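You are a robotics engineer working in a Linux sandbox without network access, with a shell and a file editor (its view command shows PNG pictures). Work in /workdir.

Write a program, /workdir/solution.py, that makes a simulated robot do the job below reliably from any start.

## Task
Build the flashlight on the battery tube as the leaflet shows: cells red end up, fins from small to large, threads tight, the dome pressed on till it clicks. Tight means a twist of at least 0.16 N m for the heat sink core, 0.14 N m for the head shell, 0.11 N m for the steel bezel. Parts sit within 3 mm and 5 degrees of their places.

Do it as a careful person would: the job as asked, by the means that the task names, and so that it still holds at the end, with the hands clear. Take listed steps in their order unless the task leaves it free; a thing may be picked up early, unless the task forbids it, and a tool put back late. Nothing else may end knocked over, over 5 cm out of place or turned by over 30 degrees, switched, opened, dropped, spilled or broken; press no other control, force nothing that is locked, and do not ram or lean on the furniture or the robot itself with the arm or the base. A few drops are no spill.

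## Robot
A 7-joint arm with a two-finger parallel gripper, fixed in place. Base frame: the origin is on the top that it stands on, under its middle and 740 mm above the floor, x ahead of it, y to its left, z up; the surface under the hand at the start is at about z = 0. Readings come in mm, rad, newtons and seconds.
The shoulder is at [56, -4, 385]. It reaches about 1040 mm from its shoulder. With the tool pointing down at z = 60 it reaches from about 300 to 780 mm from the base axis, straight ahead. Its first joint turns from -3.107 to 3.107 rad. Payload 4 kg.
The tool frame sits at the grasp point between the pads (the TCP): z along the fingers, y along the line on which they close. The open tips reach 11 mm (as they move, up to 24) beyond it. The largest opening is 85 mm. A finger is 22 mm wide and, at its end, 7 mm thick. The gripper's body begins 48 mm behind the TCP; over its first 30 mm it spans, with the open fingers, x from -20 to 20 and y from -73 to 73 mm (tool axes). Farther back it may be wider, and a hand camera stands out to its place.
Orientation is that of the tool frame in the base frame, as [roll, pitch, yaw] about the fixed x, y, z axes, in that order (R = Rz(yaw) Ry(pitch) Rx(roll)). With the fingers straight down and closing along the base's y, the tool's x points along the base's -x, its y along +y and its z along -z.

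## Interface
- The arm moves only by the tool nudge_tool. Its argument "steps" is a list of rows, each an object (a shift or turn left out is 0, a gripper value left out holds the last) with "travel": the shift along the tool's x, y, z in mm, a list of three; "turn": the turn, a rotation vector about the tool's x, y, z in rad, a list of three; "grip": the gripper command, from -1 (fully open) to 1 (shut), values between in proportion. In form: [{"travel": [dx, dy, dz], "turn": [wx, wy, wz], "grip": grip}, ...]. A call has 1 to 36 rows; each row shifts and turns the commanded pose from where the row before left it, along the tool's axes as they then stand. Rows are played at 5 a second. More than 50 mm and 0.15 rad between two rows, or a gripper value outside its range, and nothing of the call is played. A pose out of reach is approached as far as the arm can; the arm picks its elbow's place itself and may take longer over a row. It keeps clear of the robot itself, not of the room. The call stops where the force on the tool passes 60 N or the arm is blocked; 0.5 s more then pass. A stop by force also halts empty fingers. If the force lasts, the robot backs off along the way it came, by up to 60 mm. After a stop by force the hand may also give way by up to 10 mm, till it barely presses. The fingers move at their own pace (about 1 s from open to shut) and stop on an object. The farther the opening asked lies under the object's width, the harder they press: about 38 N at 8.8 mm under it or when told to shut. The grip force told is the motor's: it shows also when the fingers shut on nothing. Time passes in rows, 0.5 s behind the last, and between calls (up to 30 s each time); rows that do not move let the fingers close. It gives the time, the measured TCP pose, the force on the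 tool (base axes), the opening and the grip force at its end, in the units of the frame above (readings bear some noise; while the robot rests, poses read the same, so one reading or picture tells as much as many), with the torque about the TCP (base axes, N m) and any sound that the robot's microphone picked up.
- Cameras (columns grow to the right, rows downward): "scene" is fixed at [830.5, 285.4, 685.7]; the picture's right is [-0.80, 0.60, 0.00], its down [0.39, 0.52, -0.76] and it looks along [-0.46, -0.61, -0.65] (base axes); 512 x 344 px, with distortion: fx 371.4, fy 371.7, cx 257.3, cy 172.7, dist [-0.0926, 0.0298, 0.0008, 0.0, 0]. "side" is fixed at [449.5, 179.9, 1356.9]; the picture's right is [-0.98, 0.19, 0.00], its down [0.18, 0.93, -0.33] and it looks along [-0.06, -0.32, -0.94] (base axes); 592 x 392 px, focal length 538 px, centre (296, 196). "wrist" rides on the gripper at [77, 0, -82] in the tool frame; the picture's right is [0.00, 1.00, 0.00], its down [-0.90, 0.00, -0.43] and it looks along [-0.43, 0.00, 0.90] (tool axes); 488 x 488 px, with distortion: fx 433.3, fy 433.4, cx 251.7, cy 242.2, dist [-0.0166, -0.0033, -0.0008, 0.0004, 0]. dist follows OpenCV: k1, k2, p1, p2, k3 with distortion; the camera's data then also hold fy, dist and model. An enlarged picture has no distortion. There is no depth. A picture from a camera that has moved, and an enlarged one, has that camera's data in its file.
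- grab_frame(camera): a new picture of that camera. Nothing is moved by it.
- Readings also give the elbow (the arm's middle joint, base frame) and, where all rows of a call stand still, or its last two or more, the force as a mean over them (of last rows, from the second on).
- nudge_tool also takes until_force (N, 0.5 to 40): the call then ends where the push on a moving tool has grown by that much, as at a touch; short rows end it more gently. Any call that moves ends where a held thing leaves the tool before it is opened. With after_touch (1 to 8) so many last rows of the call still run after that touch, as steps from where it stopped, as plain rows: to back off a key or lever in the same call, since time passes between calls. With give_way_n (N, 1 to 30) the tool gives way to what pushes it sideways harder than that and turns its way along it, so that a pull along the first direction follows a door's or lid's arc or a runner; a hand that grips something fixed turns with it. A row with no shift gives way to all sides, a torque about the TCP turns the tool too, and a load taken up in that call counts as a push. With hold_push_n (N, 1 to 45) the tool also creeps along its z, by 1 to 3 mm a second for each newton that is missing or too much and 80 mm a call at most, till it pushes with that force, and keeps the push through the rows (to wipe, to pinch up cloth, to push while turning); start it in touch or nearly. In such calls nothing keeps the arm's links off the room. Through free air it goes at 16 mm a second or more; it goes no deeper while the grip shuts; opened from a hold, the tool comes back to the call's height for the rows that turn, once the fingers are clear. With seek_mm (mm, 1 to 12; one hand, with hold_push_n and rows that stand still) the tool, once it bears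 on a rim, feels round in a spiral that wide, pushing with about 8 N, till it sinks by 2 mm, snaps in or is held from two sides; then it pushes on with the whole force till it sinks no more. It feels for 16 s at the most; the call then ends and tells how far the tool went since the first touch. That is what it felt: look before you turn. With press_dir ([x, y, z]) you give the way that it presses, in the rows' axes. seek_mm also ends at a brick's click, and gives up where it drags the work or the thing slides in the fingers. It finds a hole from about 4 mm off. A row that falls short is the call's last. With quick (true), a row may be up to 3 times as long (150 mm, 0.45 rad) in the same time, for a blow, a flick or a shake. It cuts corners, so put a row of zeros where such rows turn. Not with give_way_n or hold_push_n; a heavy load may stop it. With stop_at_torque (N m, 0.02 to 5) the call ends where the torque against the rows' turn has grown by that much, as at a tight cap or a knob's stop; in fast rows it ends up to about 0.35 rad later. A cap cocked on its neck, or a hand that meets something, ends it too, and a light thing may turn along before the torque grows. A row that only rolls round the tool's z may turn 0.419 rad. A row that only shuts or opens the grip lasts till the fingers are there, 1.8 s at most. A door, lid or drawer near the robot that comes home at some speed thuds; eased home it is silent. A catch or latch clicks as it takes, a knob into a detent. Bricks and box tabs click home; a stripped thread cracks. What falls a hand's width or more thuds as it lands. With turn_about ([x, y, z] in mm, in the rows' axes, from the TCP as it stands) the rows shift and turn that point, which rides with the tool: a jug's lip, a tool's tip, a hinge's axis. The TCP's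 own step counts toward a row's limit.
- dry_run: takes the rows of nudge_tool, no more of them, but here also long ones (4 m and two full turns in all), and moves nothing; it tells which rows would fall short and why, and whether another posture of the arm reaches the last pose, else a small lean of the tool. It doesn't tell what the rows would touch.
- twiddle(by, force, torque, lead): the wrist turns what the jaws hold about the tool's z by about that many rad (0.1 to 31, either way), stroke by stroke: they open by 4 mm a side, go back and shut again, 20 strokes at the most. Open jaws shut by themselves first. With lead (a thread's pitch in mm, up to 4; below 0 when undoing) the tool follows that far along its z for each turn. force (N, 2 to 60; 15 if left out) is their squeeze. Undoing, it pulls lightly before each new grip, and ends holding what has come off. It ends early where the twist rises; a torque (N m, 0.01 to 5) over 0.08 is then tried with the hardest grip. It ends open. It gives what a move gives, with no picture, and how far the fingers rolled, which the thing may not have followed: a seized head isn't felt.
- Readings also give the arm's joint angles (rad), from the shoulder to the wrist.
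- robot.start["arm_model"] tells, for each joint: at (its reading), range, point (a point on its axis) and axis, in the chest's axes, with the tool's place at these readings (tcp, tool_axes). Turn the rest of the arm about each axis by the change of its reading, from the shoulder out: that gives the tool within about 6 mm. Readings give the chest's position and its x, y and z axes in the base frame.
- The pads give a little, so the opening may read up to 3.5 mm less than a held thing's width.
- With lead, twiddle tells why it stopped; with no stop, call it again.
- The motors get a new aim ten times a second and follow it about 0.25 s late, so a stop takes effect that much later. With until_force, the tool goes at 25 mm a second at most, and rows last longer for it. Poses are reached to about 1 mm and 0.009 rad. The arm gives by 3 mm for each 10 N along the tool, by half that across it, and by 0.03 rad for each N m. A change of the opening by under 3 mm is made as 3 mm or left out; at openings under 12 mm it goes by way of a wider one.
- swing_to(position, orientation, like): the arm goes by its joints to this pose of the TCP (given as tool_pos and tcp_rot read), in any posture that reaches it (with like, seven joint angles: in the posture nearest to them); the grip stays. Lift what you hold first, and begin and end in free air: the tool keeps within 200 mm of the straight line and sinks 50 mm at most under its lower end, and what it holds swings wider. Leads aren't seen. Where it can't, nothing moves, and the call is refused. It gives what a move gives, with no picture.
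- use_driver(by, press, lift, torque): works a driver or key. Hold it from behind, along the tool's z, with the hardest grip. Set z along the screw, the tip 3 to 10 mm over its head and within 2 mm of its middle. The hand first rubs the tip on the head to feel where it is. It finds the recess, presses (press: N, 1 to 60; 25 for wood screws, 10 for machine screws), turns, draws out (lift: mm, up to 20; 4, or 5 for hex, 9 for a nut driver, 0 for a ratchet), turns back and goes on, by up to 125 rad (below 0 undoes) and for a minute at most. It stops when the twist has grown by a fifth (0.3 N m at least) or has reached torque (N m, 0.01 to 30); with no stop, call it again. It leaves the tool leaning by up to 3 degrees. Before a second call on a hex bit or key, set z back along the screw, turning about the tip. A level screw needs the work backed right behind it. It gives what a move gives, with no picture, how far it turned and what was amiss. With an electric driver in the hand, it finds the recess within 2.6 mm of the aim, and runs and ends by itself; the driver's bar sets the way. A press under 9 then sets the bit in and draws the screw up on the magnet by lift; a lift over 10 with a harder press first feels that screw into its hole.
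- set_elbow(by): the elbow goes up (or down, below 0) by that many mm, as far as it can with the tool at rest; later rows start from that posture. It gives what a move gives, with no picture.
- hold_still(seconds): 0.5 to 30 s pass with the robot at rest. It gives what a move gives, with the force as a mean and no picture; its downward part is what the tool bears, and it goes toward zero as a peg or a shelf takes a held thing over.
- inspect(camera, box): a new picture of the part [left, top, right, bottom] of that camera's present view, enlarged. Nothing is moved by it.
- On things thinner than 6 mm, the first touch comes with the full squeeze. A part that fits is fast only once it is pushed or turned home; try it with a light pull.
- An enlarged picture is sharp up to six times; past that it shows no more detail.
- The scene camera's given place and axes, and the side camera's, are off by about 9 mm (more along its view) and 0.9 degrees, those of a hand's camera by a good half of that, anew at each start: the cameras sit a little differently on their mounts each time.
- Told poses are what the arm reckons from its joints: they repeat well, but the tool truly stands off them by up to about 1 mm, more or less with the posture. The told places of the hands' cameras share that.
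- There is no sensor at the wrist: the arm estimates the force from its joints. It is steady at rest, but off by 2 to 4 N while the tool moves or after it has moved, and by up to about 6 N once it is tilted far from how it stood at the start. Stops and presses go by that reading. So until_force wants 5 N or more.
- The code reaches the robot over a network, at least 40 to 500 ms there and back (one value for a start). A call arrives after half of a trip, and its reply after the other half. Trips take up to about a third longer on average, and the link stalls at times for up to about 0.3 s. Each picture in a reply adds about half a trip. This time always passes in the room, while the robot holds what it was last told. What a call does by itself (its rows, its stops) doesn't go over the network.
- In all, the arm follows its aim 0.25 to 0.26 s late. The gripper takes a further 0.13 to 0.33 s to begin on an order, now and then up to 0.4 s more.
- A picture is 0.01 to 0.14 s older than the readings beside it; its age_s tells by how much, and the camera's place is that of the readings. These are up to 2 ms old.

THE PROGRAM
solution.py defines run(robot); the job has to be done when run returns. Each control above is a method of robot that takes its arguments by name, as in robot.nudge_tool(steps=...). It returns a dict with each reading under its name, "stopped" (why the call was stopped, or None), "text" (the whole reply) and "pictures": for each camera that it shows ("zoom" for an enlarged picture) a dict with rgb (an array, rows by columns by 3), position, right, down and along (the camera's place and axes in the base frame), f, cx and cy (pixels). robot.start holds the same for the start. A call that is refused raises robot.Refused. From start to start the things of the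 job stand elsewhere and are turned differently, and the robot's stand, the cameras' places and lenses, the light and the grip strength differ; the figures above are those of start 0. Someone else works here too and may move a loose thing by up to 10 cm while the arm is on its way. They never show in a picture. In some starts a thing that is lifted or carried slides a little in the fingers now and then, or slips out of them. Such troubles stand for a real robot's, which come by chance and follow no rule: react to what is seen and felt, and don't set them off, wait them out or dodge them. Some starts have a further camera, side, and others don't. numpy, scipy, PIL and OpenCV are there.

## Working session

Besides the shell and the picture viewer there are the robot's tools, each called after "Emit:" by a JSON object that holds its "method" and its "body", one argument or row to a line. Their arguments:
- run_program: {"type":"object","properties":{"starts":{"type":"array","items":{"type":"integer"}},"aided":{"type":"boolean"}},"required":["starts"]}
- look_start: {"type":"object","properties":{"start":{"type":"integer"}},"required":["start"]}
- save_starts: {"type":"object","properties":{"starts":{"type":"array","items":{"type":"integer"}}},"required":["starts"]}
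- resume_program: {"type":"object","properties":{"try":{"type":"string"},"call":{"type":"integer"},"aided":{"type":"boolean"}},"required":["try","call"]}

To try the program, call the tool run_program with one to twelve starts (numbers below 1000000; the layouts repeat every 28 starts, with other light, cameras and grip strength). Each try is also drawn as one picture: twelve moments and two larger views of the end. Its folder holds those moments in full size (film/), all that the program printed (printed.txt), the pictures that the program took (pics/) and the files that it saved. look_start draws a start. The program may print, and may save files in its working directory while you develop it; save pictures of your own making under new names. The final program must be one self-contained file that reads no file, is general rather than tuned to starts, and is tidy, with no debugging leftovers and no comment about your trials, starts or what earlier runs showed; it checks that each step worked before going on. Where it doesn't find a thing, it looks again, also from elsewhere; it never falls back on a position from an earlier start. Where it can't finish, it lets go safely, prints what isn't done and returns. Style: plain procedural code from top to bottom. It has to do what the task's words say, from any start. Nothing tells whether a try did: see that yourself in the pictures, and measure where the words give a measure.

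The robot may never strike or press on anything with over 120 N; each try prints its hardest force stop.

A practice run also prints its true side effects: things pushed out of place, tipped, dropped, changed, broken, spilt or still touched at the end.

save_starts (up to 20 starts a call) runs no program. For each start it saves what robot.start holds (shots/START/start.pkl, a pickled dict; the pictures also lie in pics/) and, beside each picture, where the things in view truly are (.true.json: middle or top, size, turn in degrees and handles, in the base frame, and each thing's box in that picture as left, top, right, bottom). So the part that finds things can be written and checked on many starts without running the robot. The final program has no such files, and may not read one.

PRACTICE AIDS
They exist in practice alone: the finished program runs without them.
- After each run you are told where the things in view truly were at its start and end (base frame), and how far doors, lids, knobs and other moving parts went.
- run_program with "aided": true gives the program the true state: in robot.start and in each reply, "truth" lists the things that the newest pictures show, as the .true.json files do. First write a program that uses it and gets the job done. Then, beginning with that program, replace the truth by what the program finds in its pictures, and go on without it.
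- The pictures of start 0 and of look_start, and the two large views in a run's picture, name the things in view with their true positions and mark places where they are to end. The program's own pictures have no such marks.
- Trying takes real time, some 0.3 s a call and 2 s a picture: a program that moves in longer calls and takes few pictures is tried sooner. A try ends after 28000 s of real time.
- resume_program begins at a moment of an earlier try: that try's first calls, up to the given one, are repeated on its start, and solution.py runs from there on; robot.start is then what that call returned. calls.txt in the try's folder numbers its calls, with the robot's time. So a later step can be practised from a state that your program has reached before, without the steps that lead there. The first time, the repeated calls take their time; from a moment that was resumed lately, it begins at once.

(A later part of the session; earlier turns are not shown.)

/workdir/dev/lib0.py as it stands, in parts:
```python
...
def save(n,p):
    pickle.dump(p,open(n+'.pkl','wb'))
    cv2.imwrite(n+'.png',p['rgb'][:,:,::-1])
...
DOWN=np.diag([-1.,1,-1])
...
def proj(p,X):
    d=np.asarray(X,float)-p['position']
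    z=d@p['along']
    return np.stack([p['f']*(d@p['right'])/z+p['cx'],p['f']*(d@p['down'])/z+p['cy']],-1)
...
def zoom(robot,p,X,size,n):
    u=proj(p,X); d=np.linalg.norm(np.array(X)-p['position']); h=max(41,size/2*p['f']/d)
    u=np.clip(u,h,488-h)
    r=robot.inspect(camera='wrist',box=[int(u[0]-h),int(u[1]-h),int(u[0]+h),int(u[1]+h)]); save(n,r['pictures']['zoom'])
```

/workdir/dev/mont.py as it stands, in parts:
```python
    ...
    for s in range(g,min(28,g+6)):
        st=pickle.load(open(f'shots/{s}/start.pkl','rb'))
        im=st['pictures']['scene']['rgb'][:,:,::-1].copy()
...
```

View /workdir/dev/a.png

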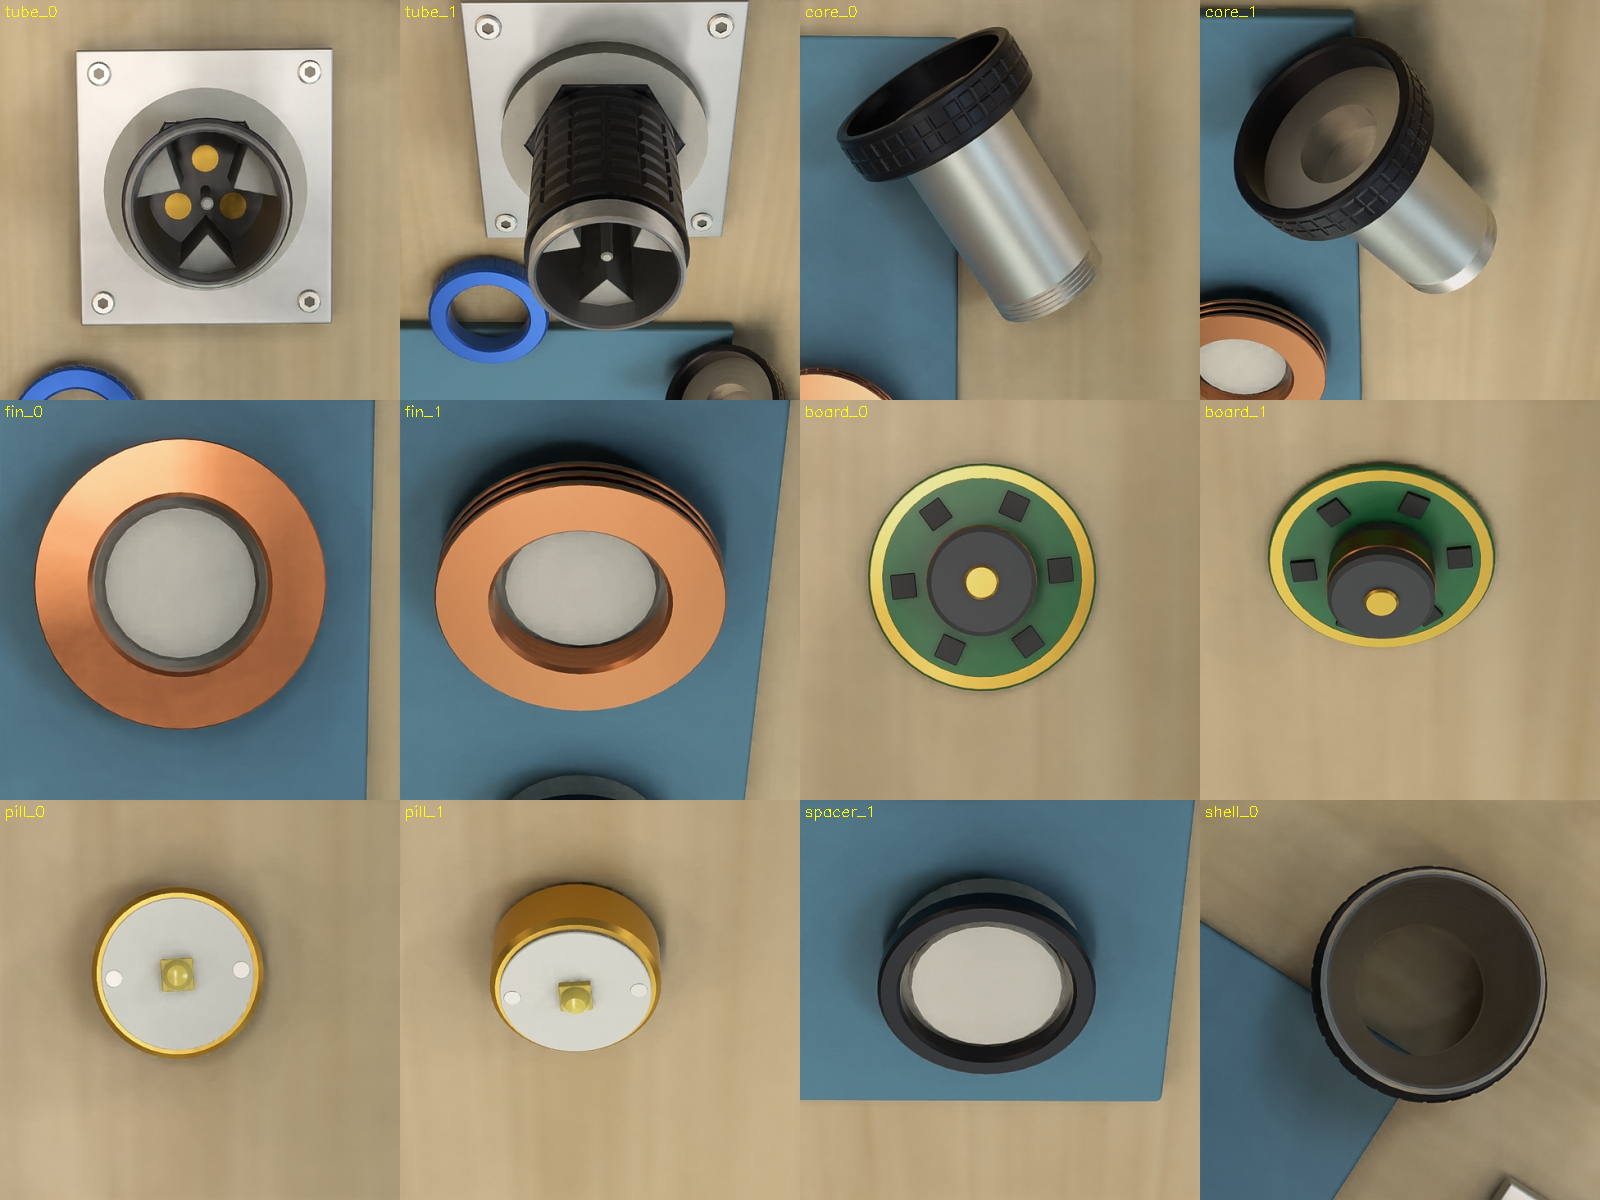

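View /workdir/dev/b.png

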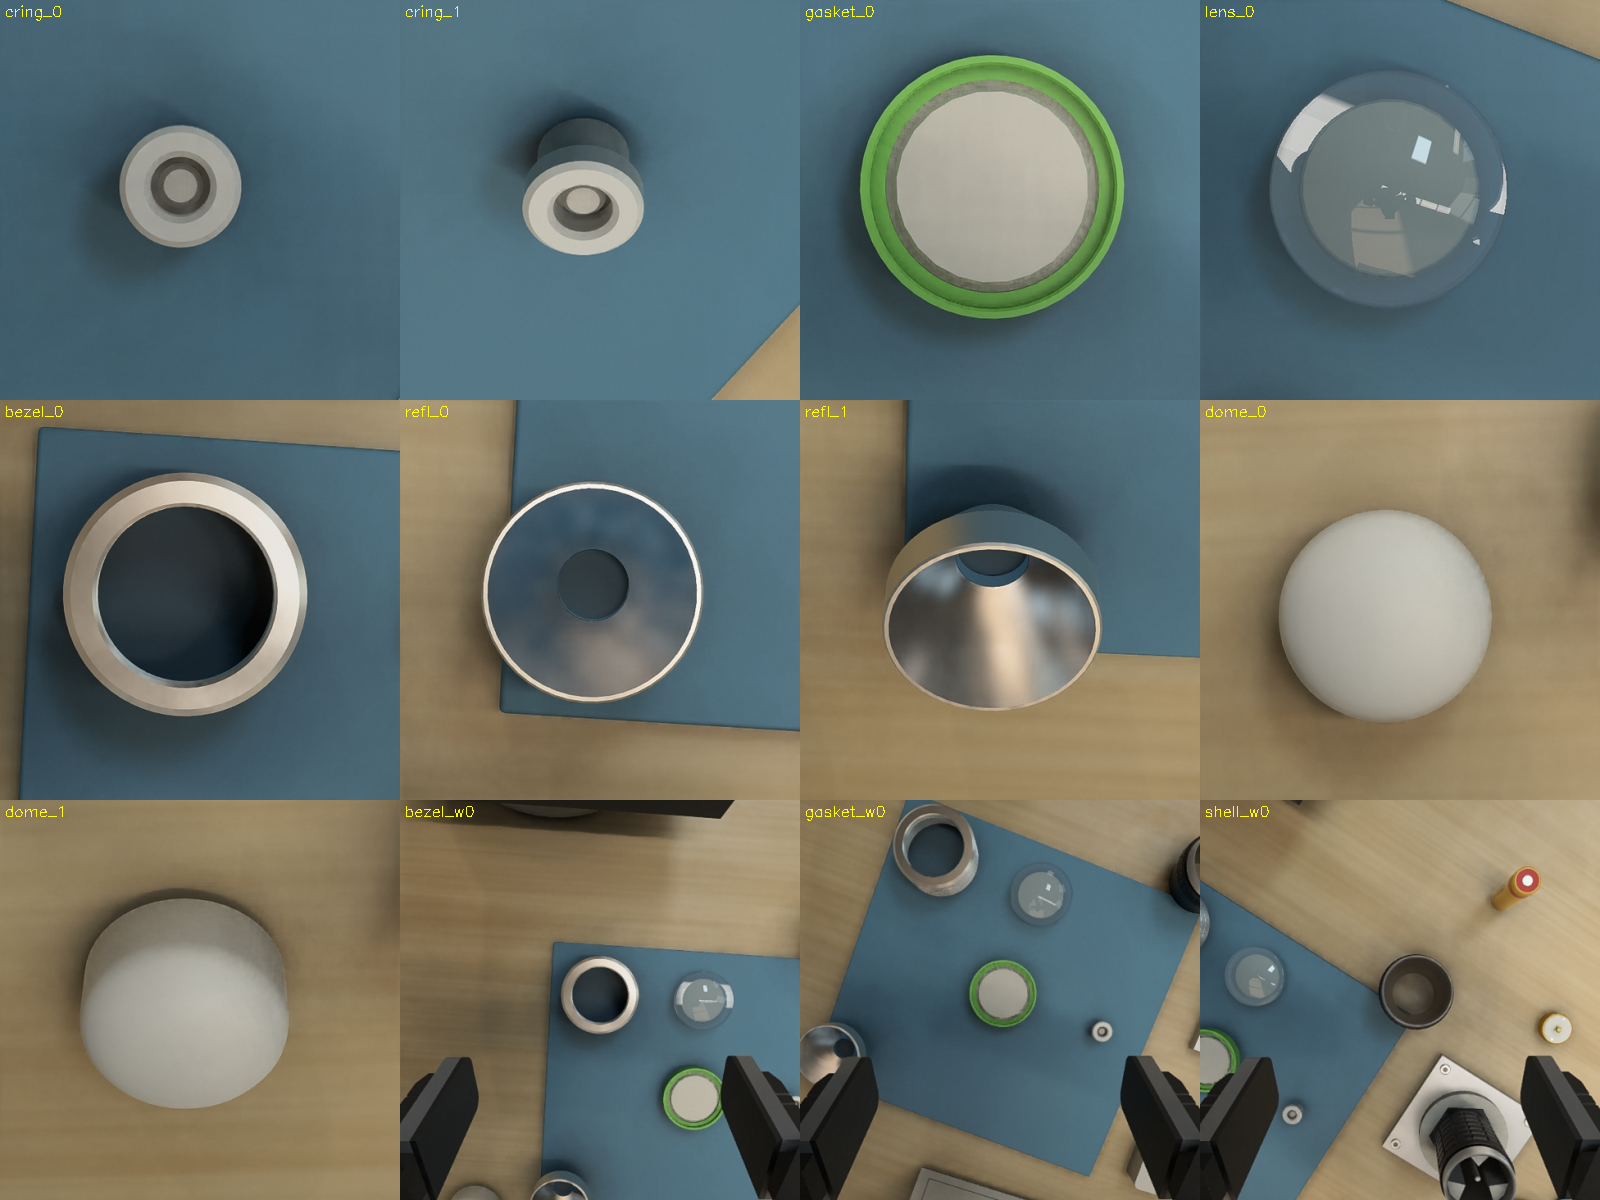

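```bash
cd /workdir; cat > dev/ortho.py <<'E'
import pickle,numpy as np,cv2,json,glob,sys
def proj(p,X):
    d=X-p['position']; z=d@p['along']; x=(d@p['right'])/z; y=(d@p['down'])/z
    k=p.get('dist',np.zeros(5)); r2=x*x+y*y; g=1+k[0]*r2+k[1]*r2*r2
    return np.stack([p['f']*(x*g+2*k[2]*x*y+k[3]*(r2+2*x*x))+p['cx'],p.get('fy',p['f'])*(y*g+k[2]*(r2+2*y*y)+2*k[3]*x*y)+p['cy']],-1)
ims=[]
for s in range(28):
    st=pickle.load(open(f'shots/{s}/start.pkl','rb'))
    T=json.load(open(f'shots/{s}/pics/000_scene.true.json'))['things']
    p=st['pictures']['scene']
    U=proj(p,np.array([t['centre'] for t in T]))
    a=np.maximum(U.min(0)-25,0).astype(int); b=(U.max(0)+25).astype(int)
    im=p['rgb'][a[1]:b[1],a[0]:b[0],::-1]
    k=min(800/im.shape[1],560/im.shape[0]); im=cv2.resize(im,None,fx=k,fy=k,interpolation=cv2.INTER_CUBIC)
    c=np.zeros((560,800,3),np.uint8); c[:im.shape[0],:im.shape[1]]=im[:560,:800]
    cv2.putText(c,str(s),(10,30),0,1,(0,255,255),2); ims.append(c)
for name,L in (('a',[6,7,8,9,10,11]),('b',[12,13,14,15,16,17]),('c',[24,25,26,27])):
    I=[ims[i] for i in L]
    cv2.imwrite(f'dev/{name}.png',np.vstack([np.hstack(I[i:i+2]) for i in range(0,len(I),2)]))
E
python3 dev/ortho.py
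```

```text
(no output)
```

View /workdir/dev/a.png

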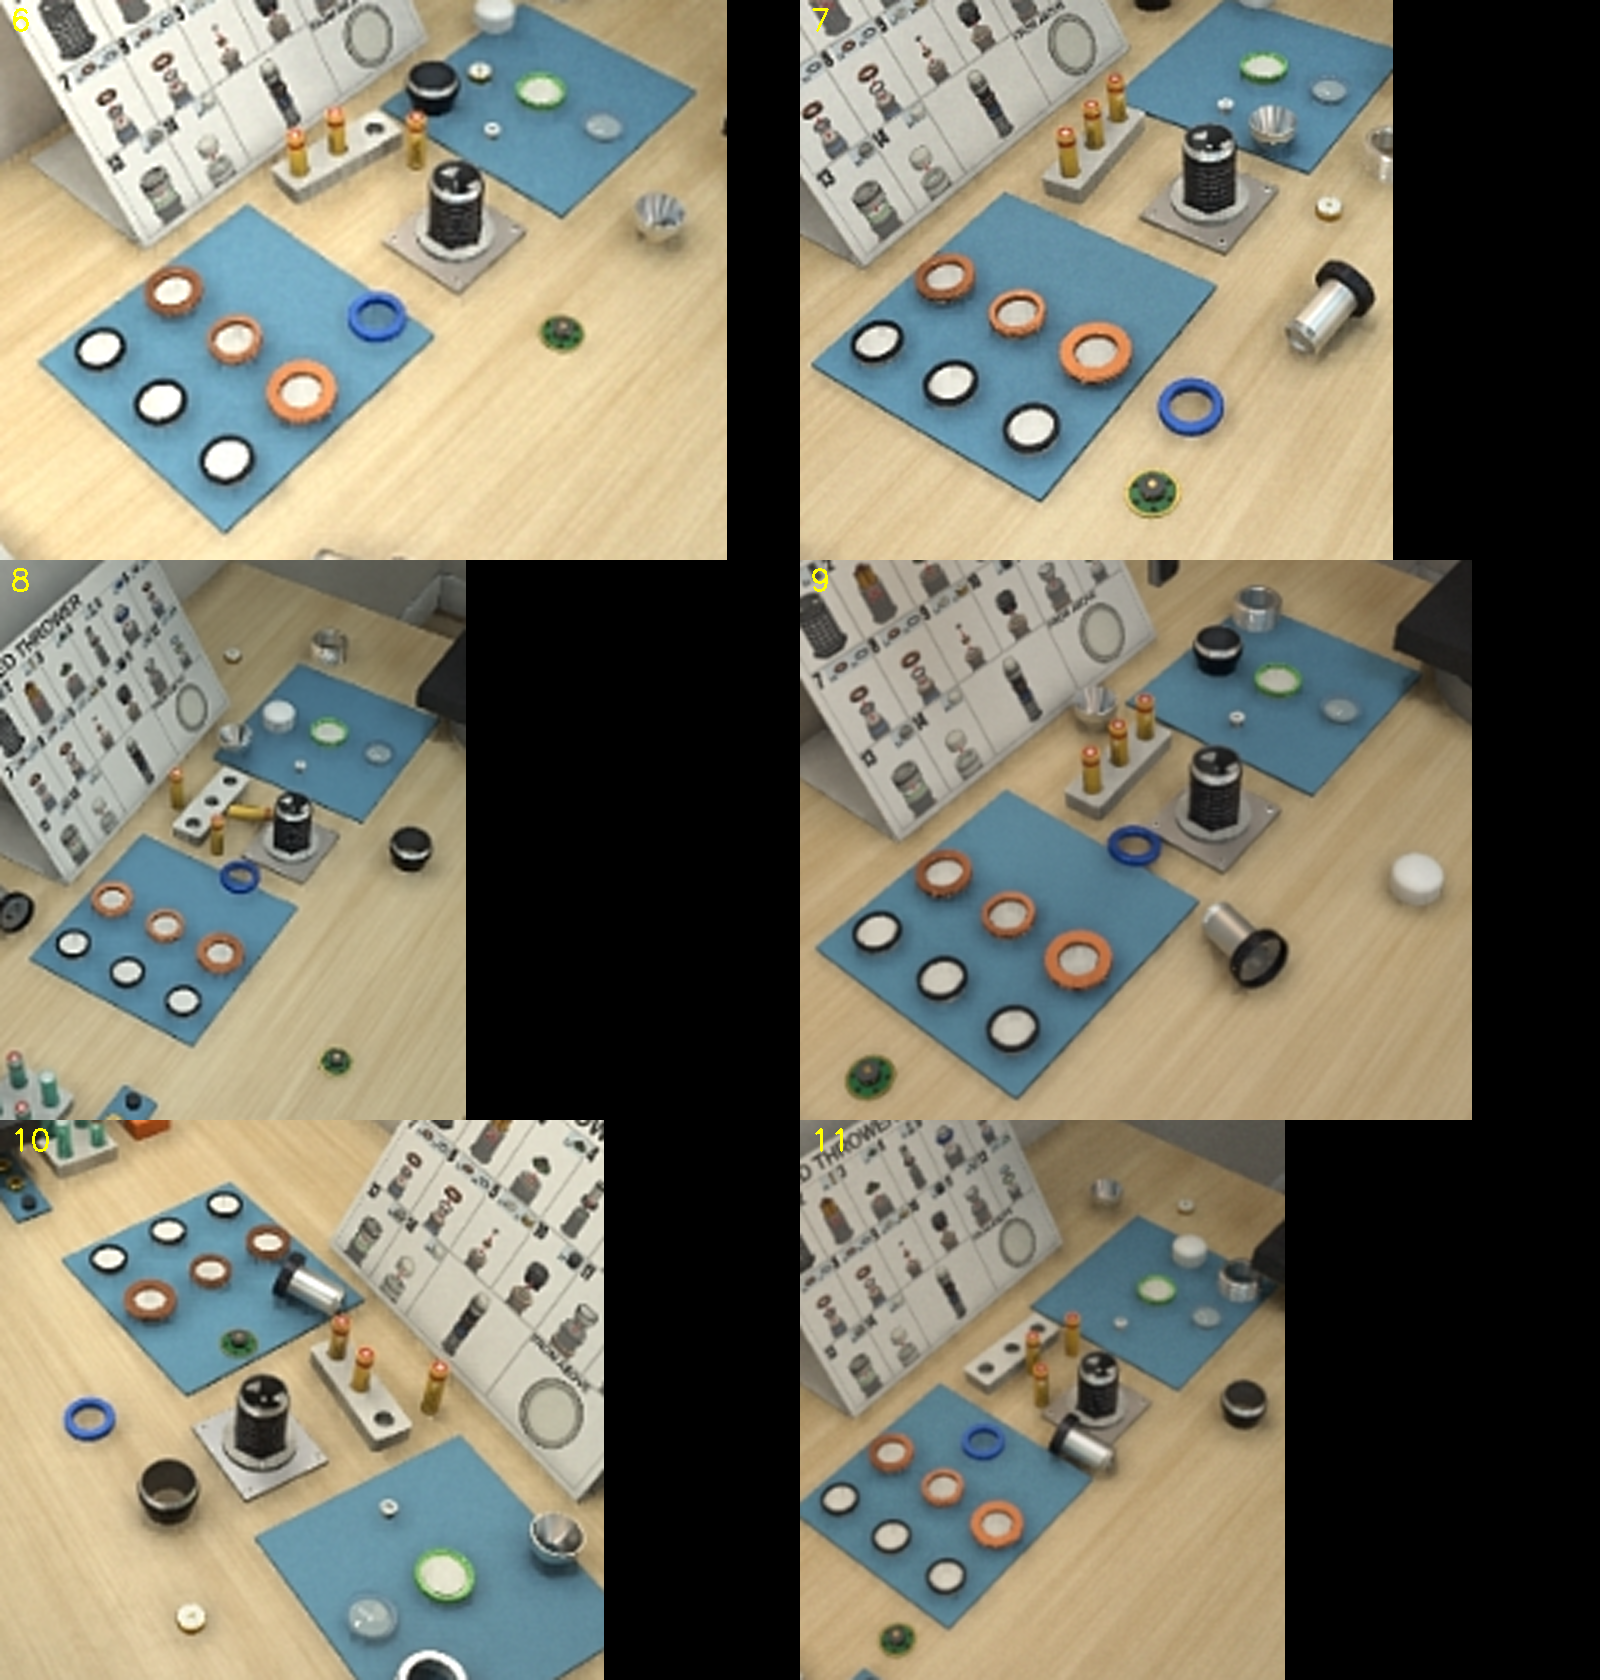

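View /workdir/dev/b.png

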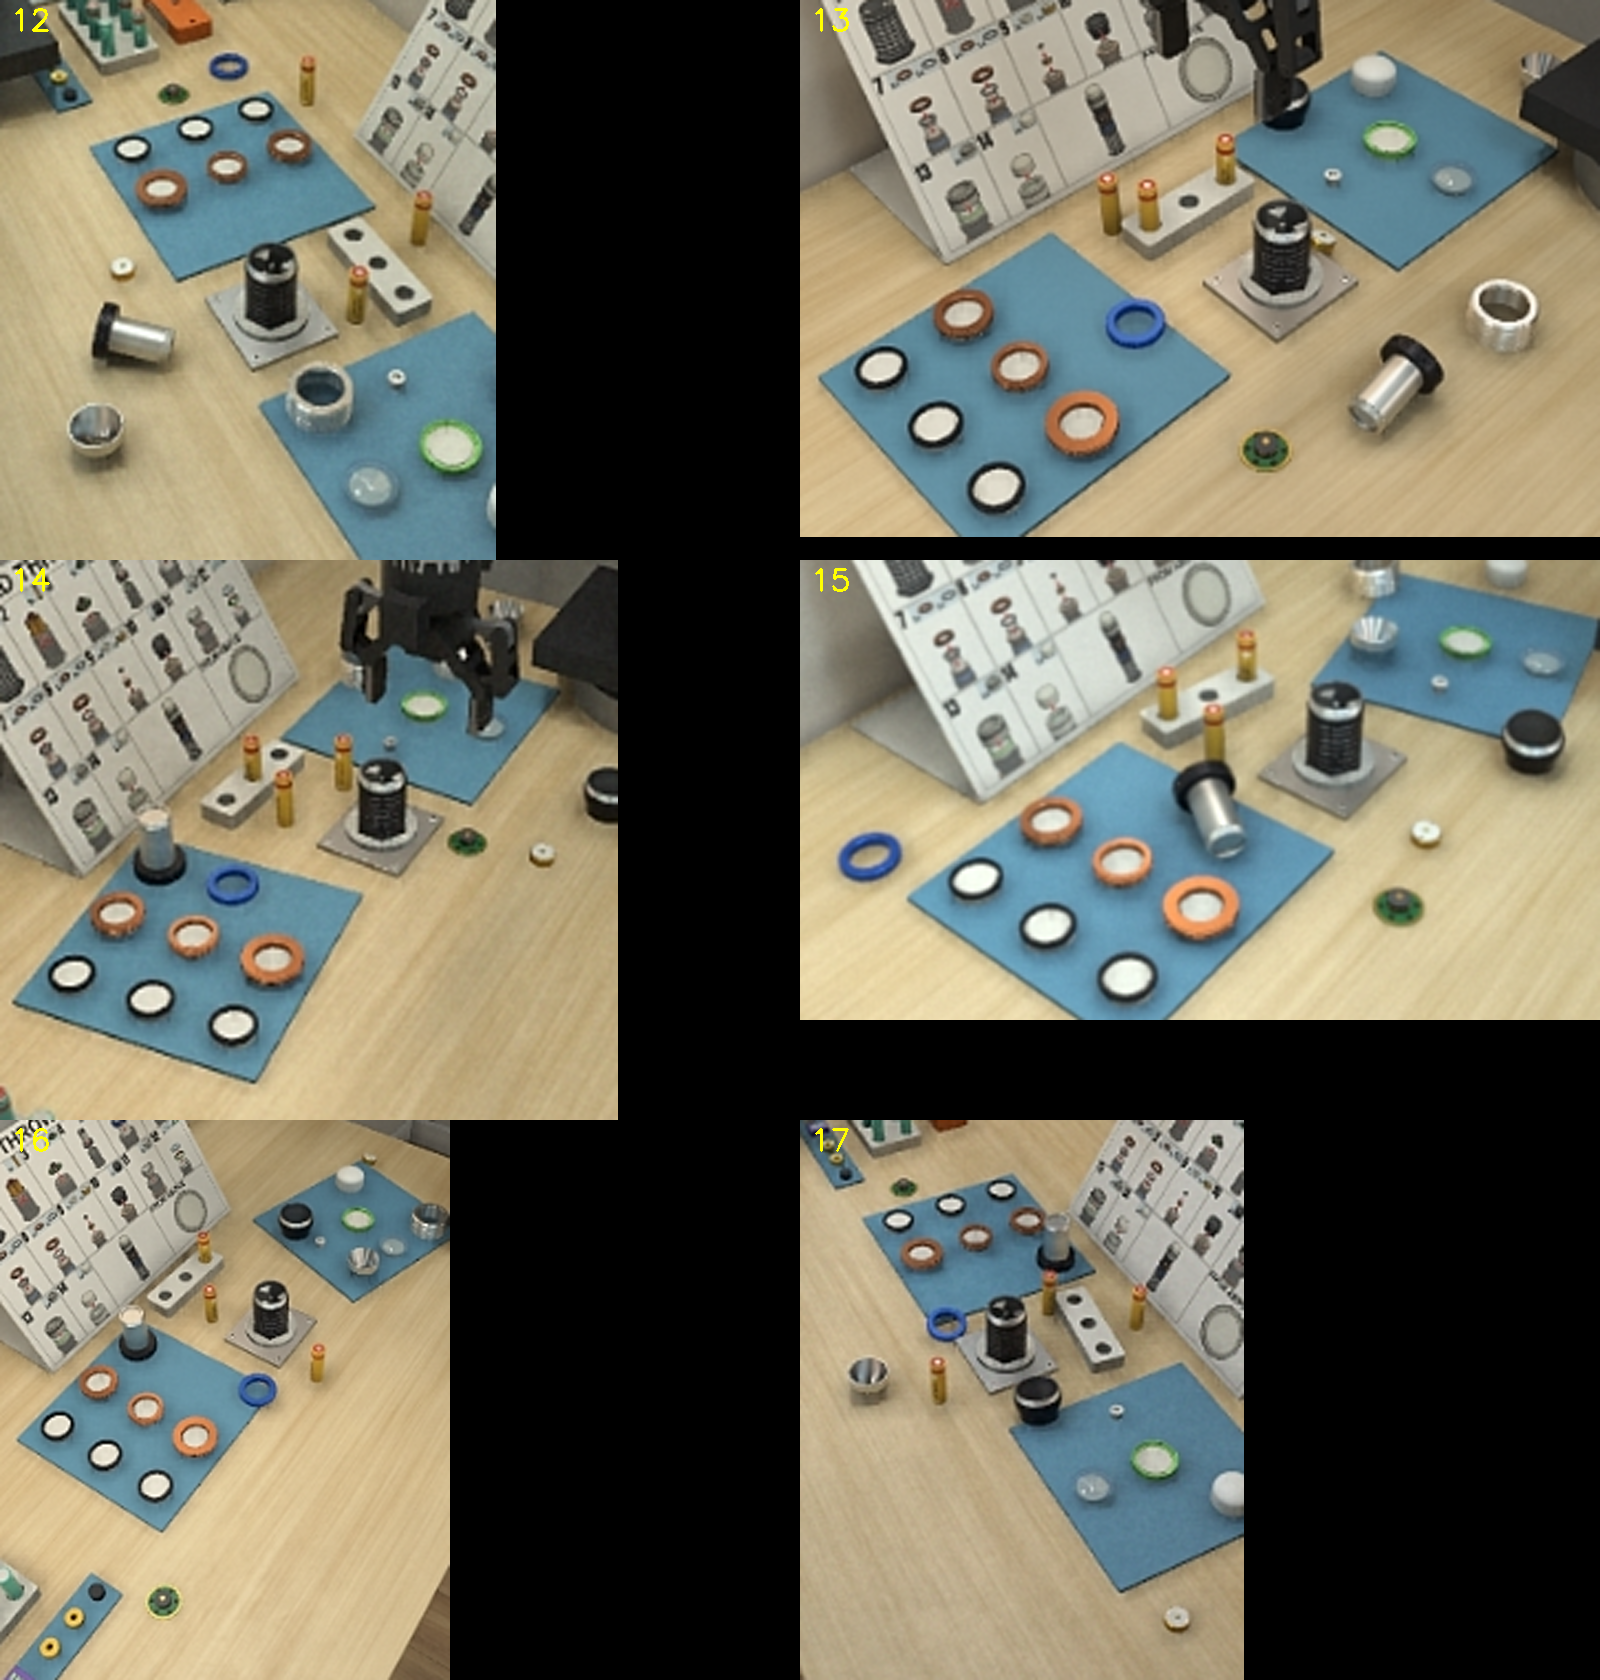

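View /workdir/dev/c.png

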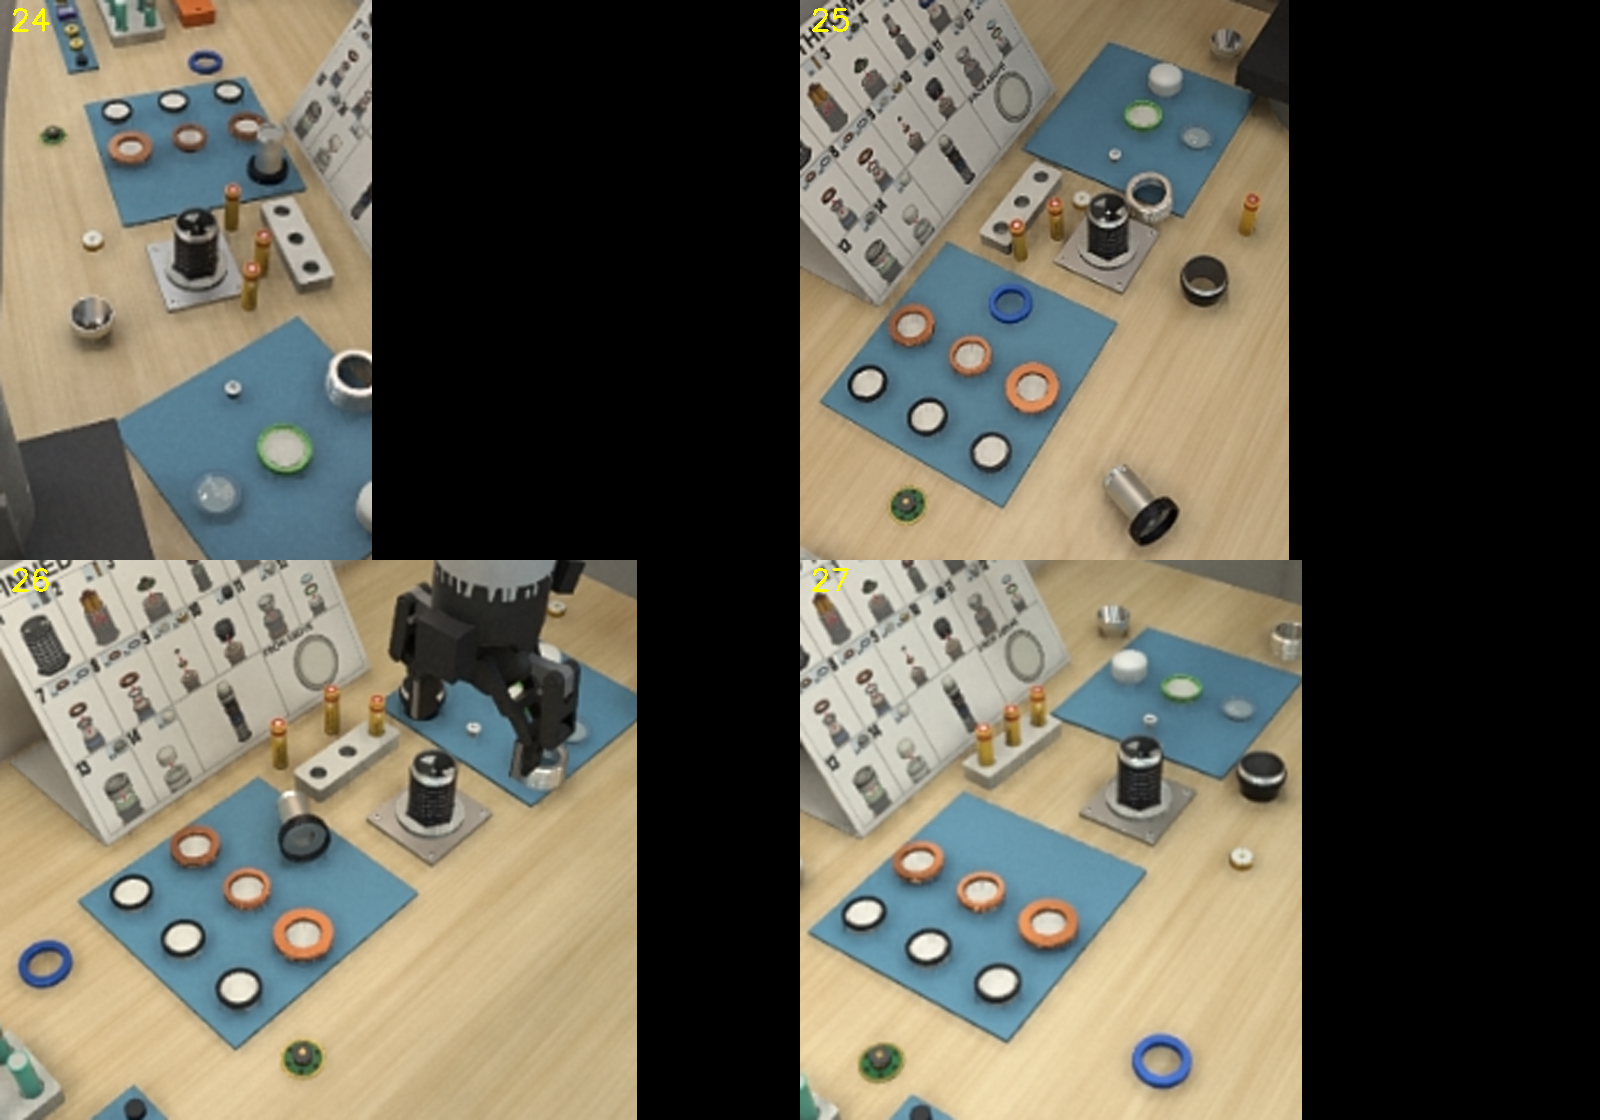

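```bash
cd /workdir; pip list 2>/dev/null | head -40; which gcc g++ cc; free -g; cat >> dev/lib0.py <<'E'
def pose(r): return np.array(r['tool_pos']),Rot.from_euler('xyz',r['tcp_rot']).as_matrix()
def rows_to(P0,R0,P1,R1,step=40,turn=0.12):
    w=Rot.from_matrix(R0.T@R1).as_rotvec()
    n=int(max(1,np.ceil(np.linalg.norm(P1-P0)/step),np.ceil(np.linalg.norm(w)/turn)))
    rows=[];R=R0
    for i in range(n):
        rows.append({'travel':[float(v) for v in R.T@(P1-P0)/n],'turn':[float(v) for v in w/n]})
        R=R@Rot.from_rotvec(w/n).as_matrix()
    return rows
def short(r): return ' '.join(f'{k}={r.get(k)}' for k in ('time','tool_pos','tcp_rot','force','ft_torque','gripper_width','grip_force','stopped'))
E
cat dev/lib0.py > solution.py; cat >> solution.py <<'E'
import time
def run(robot):
    t=time.time()
    r=robot.start
    r=robot.nudge_tool(steps=rows_to(*pose(r),np.array([470,-50,200.]),DOWN)); print(r['text'],r.keys(),r['pictures'].keys(),time.time()-t)
    r=robot.hold_still(seconds=1); print(r['text'],time.time()-t)
    r=robot.nudge_tool(steps=[{'travel':[0,0,0]}]); print(short(r))
    r=robot.nudge_tool(steps=[{'travel':[0,0,0]}]); print(short(r))
    for k in range(3):
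        r=robot.nudge_tool(steps=[{'travel':[0.3,0,0]}]); print(short(r))
    print(robot.dry_run(steps=[{'travel':[300,0,170]},{'travel':[-900,0,0]}]))
    r=robot.nudge_tool(steps=rows_to(*pose(r),np.array([470,-50,35.]),DOWN)); print(short(r))
    for g in (-1,-0.75,-0.5,-0.25,0,0.25,0.5,0.75,1):
        r=robot.nudge_tool(steps=[{'grip':g}]); print(g,short(r))
        r=robot.grab_frame(camera='wrist'); save(f'g{g}',r['pictures']['wrist'])
        r=robot.nudge_tool(steps=[{'travel':[0,0,1.0]}]*30,until_force=6); print('  touch',short(r))
        if g==0: print(r['text'])
        r=robot.hold_still(seconds=0.5); print('  hold',short(r))
        r=robot.nudge_tool(steps=rows_to(*pose(r),np.array([470,-50,35.]),DOWN)); print('  up',short(r))
    print(time.time()-t)
E
```

```text
               total        used        free      shared  buff/cache   available
Mem:               3           0           3           0           0           3
Swap:              0           0           0
which: no gcc in (/usr/local/sbin:/usr/local/bin:/usr/sbin:/usr/bin:/sbin:/bin)
which: no g++ in (/usr/local/sbin:/usr/local/bin:/usr/sbin:/usr/bin:/sbin:/bin)
which: no cc in (/usr/local/sbin:/usr/local/bin:/usr/sbin:/usr/bin:/sbin:/bin)
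```

Emit:
{"method": "run_program", "body": {
  "starts": [0]
}}

```text
start 0: the program ran to its end; ended at 75 s after 54 calls; force stops 0; side effects: none; picture: runs/007_start0/film.png
truly, at the start (base frame, mm): yellow cell middle [406.0, -414.0, 38.0], turned -177.0 degrees; yellow cell middle [358.0, -417.0, 38.0], turned -137.0 degrees; yellow cell middle [270.0, -89.0, 33.0], turned -133.0 degrees; driver board middle [635.0, -105.0, 7.0], turned 36.0 degrees; dimmer ring middle [444.0, -323.0, 9.0], turned -33.0 degrees; spacer ring middle [669.0, -257.0, 17.0], turned 179.0 degrees; small copper fin middle [584.0, -337.0, 18.0], turned 179.0 degrees; spacer ring middle [668.0, -339.0, 17.0], turned 179.0 degrees; medium copper fin middle [583.0, -419.0, 18.0], turned 179.0 degrees; spacer ring middle [667.0, -421.0, 17.0], turned 179.0 degrees; large copper fin middle [585.0, -255.0, 18.0], turned 179.0 degrees; led pill middle [367.0, -155.0, 7.0], turned 94.0 degrees; reflector middle [30.0, -422.0, 22.0], turned 156.0 degrees; glow gasket middle [135.0, -333.0, 15.0], turned -180.0 degrees; domed lens middle [135.0, -251.0, 19.0], turned -180.0 degrees; heat sink core middle [503.0, -205.0, 25.0], turned 106.0 degrees
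truly, at the end (base frame, mm): yellow cell middle [406.0, -414.0, 38.0], turned -177.0 degrees; yellow cell middle [358.0, -417.0, 38.0], turned -137.0 degrees; yellow cell middle [270.0, -89.0, 33.0], turned -133.0 degrees; driver board middle [635.0, -105.0, 7.0], turned 36.0 degrees; dimmer ring middle [444.0, -323.0, 9.0], turned -33.0 degrees; spacer ring middle [669.0, -257.0, 17.0], turned 179.0 degrees; small copper fin middle [584.0, -337.0, 18.0], turned 179.0 degrees; spacer ring middle [668.0, -339.0, 17.0], turned 179.0 degrees; medium copper fin middle [583.0, -419.0, 18.0], turned 179.0 degrees; spacer ring middle [667.0, -421.0, 17.0], turned 179.0 degrees; large copper fin middle [585.0, -255.0, 18.0], turned 179.0 degrees; led pill middle [367.0, -155.0, 7.0], turned 94.0 degrees; reflector middle [30.0, -422.0, 22.0], turned 156.0 degrees; glow gasket middle [135.0, -333.0, 15.0], turned -180.0 degrees; domed lens middle [135.0, -251.0, 19.0], turned -180.0 degrees; heat sink core middle [503.0, -205.0, 25.0], turned 106.0 degrees
0.002, -3.14] force=[-0.8, -0.9, 0.1] ft_torque=[0.19, -0.19, 0.06] gripper_width=21.2 grip_force=0.0 stopped=None
  touch time=60.2 tool_pos=[470.2, -49.4, 24.1] tcp_rot=[3.141, -0.002, -3.14] force=[0.7, -0.5, 1.0] ft_torque=[0.07, 0.0, 0.14] gripper_width=21.2 grip_force=0.0 stopped=stopped in row 15: the force on the tool changed by as much as was asked; the commanded pose now lies on the row's line, as far along as the tool got
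  hold time=61.2 tool_pos=[470.3, -49.4, 24.1] tcp_rot=[3.141, -0.002, -3.14] force=[0.8, -0.4, 0.8] ft_torque=[0.07, 0.0, 0.13] gripper_width=21.2 grip_force=0.1 stopped=None
  up time=62.0 tool_pos=[469.4, -50.2, 34.5] tcp_rot=[3.141, 0.0, 3.135] force=[-1.5, -0.9, 0.2] ft_torque=[0.07, -0.33, 0.0] gripper_width=21.2 grip_force=0.1 stopped=None
0.75 time=63.4 tool_pos=[469.2, -50.3, 34.4] tcp_rot=[-3.14, 0.0, 3.133] force=[-0.9, -0.7, 0.2] ft_torque=[0.04, -0.24, -0.02] gripper_width=10.4 grip_force=0.1 stopped=None
  touch time=67.0 tool_pos=[470.1, -50.1, 24.2] tcp_rot=[-3.14, 0.0, 3.135] force=[-0.4, -0.9, 0.5] ft_torque=[0.14, -0.21, -0.05] gripper_width=10.4 grip_force=0.1 stopped=stopped in row 15: the force on the tool changed by as much as was asked; the commanded pose now lies on the row's line, as far along as the tool got
  hold time=68.1 tool_pos=[470.0, -50.0, 24.3] tcp_rot=[-3.14, 0.0, 3.135] force=[-0.5, -0.7, 0.2] ft_torque=[0.15, -0.21, -0.05] gripper_width=10.4 grip_force=0.0 stopped=None
  up time=68.9 tool_pos=[469.0, -50.2, 35.2] tcp_rot=[-3.14, 0.0, -3.14] force=[-0.7, -1.6, -0.2] ft_torque=[0.26, -0.21, -0.06] gripper_width=10.4 grip_force=0.0 stopped=None
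1 time=70.0 tool_pos=[469.9, -50.0, 35.1] tcp_rot=[-3.14, 0.0, -3.14] force=[-0.7, -1.8, -0.5] ft_torque=[0.29, -0.19, -0.04] gripper_width=0.0 grip_force=28.0 stopped=None
  touch time=73.6 tool_pos=[469.5, -50.1, 23.8] tcp_rot=[-3.14, 0.0, -3.14] force=[-1.5, -2.8, 1.4] ft_torque=[0.51, -0.37, 0.12] gripper_width=0.0 grip_force=29.0 stopped=stopped in row 14: the force on the tool changed by as much as was asked; the commanded pose now lies on the row's line, as far along as the tool got
  hold time=74.6 tool_pos=[469.5, -50.0, 23.8] tcp_rot=[-3.14, 0.0, -3.14] force=[-1.5, -2.6, 1.1] ft_torque=[0.5, -0.37, 0.13] gripper_width=0.0 grip_force=28.2 stopped=None
  up time=75.4 tool_pos=[469.2, -50.0, 35.0] tcp_rot=[3.141, 0.0, -3.14] force=[-0.6, -0.3, -0.2] ft_torque=[0.14, -0.27, 0.06] gripper_width=0.0 grip_force=28.0 stopped=None
39.62975525856018
```

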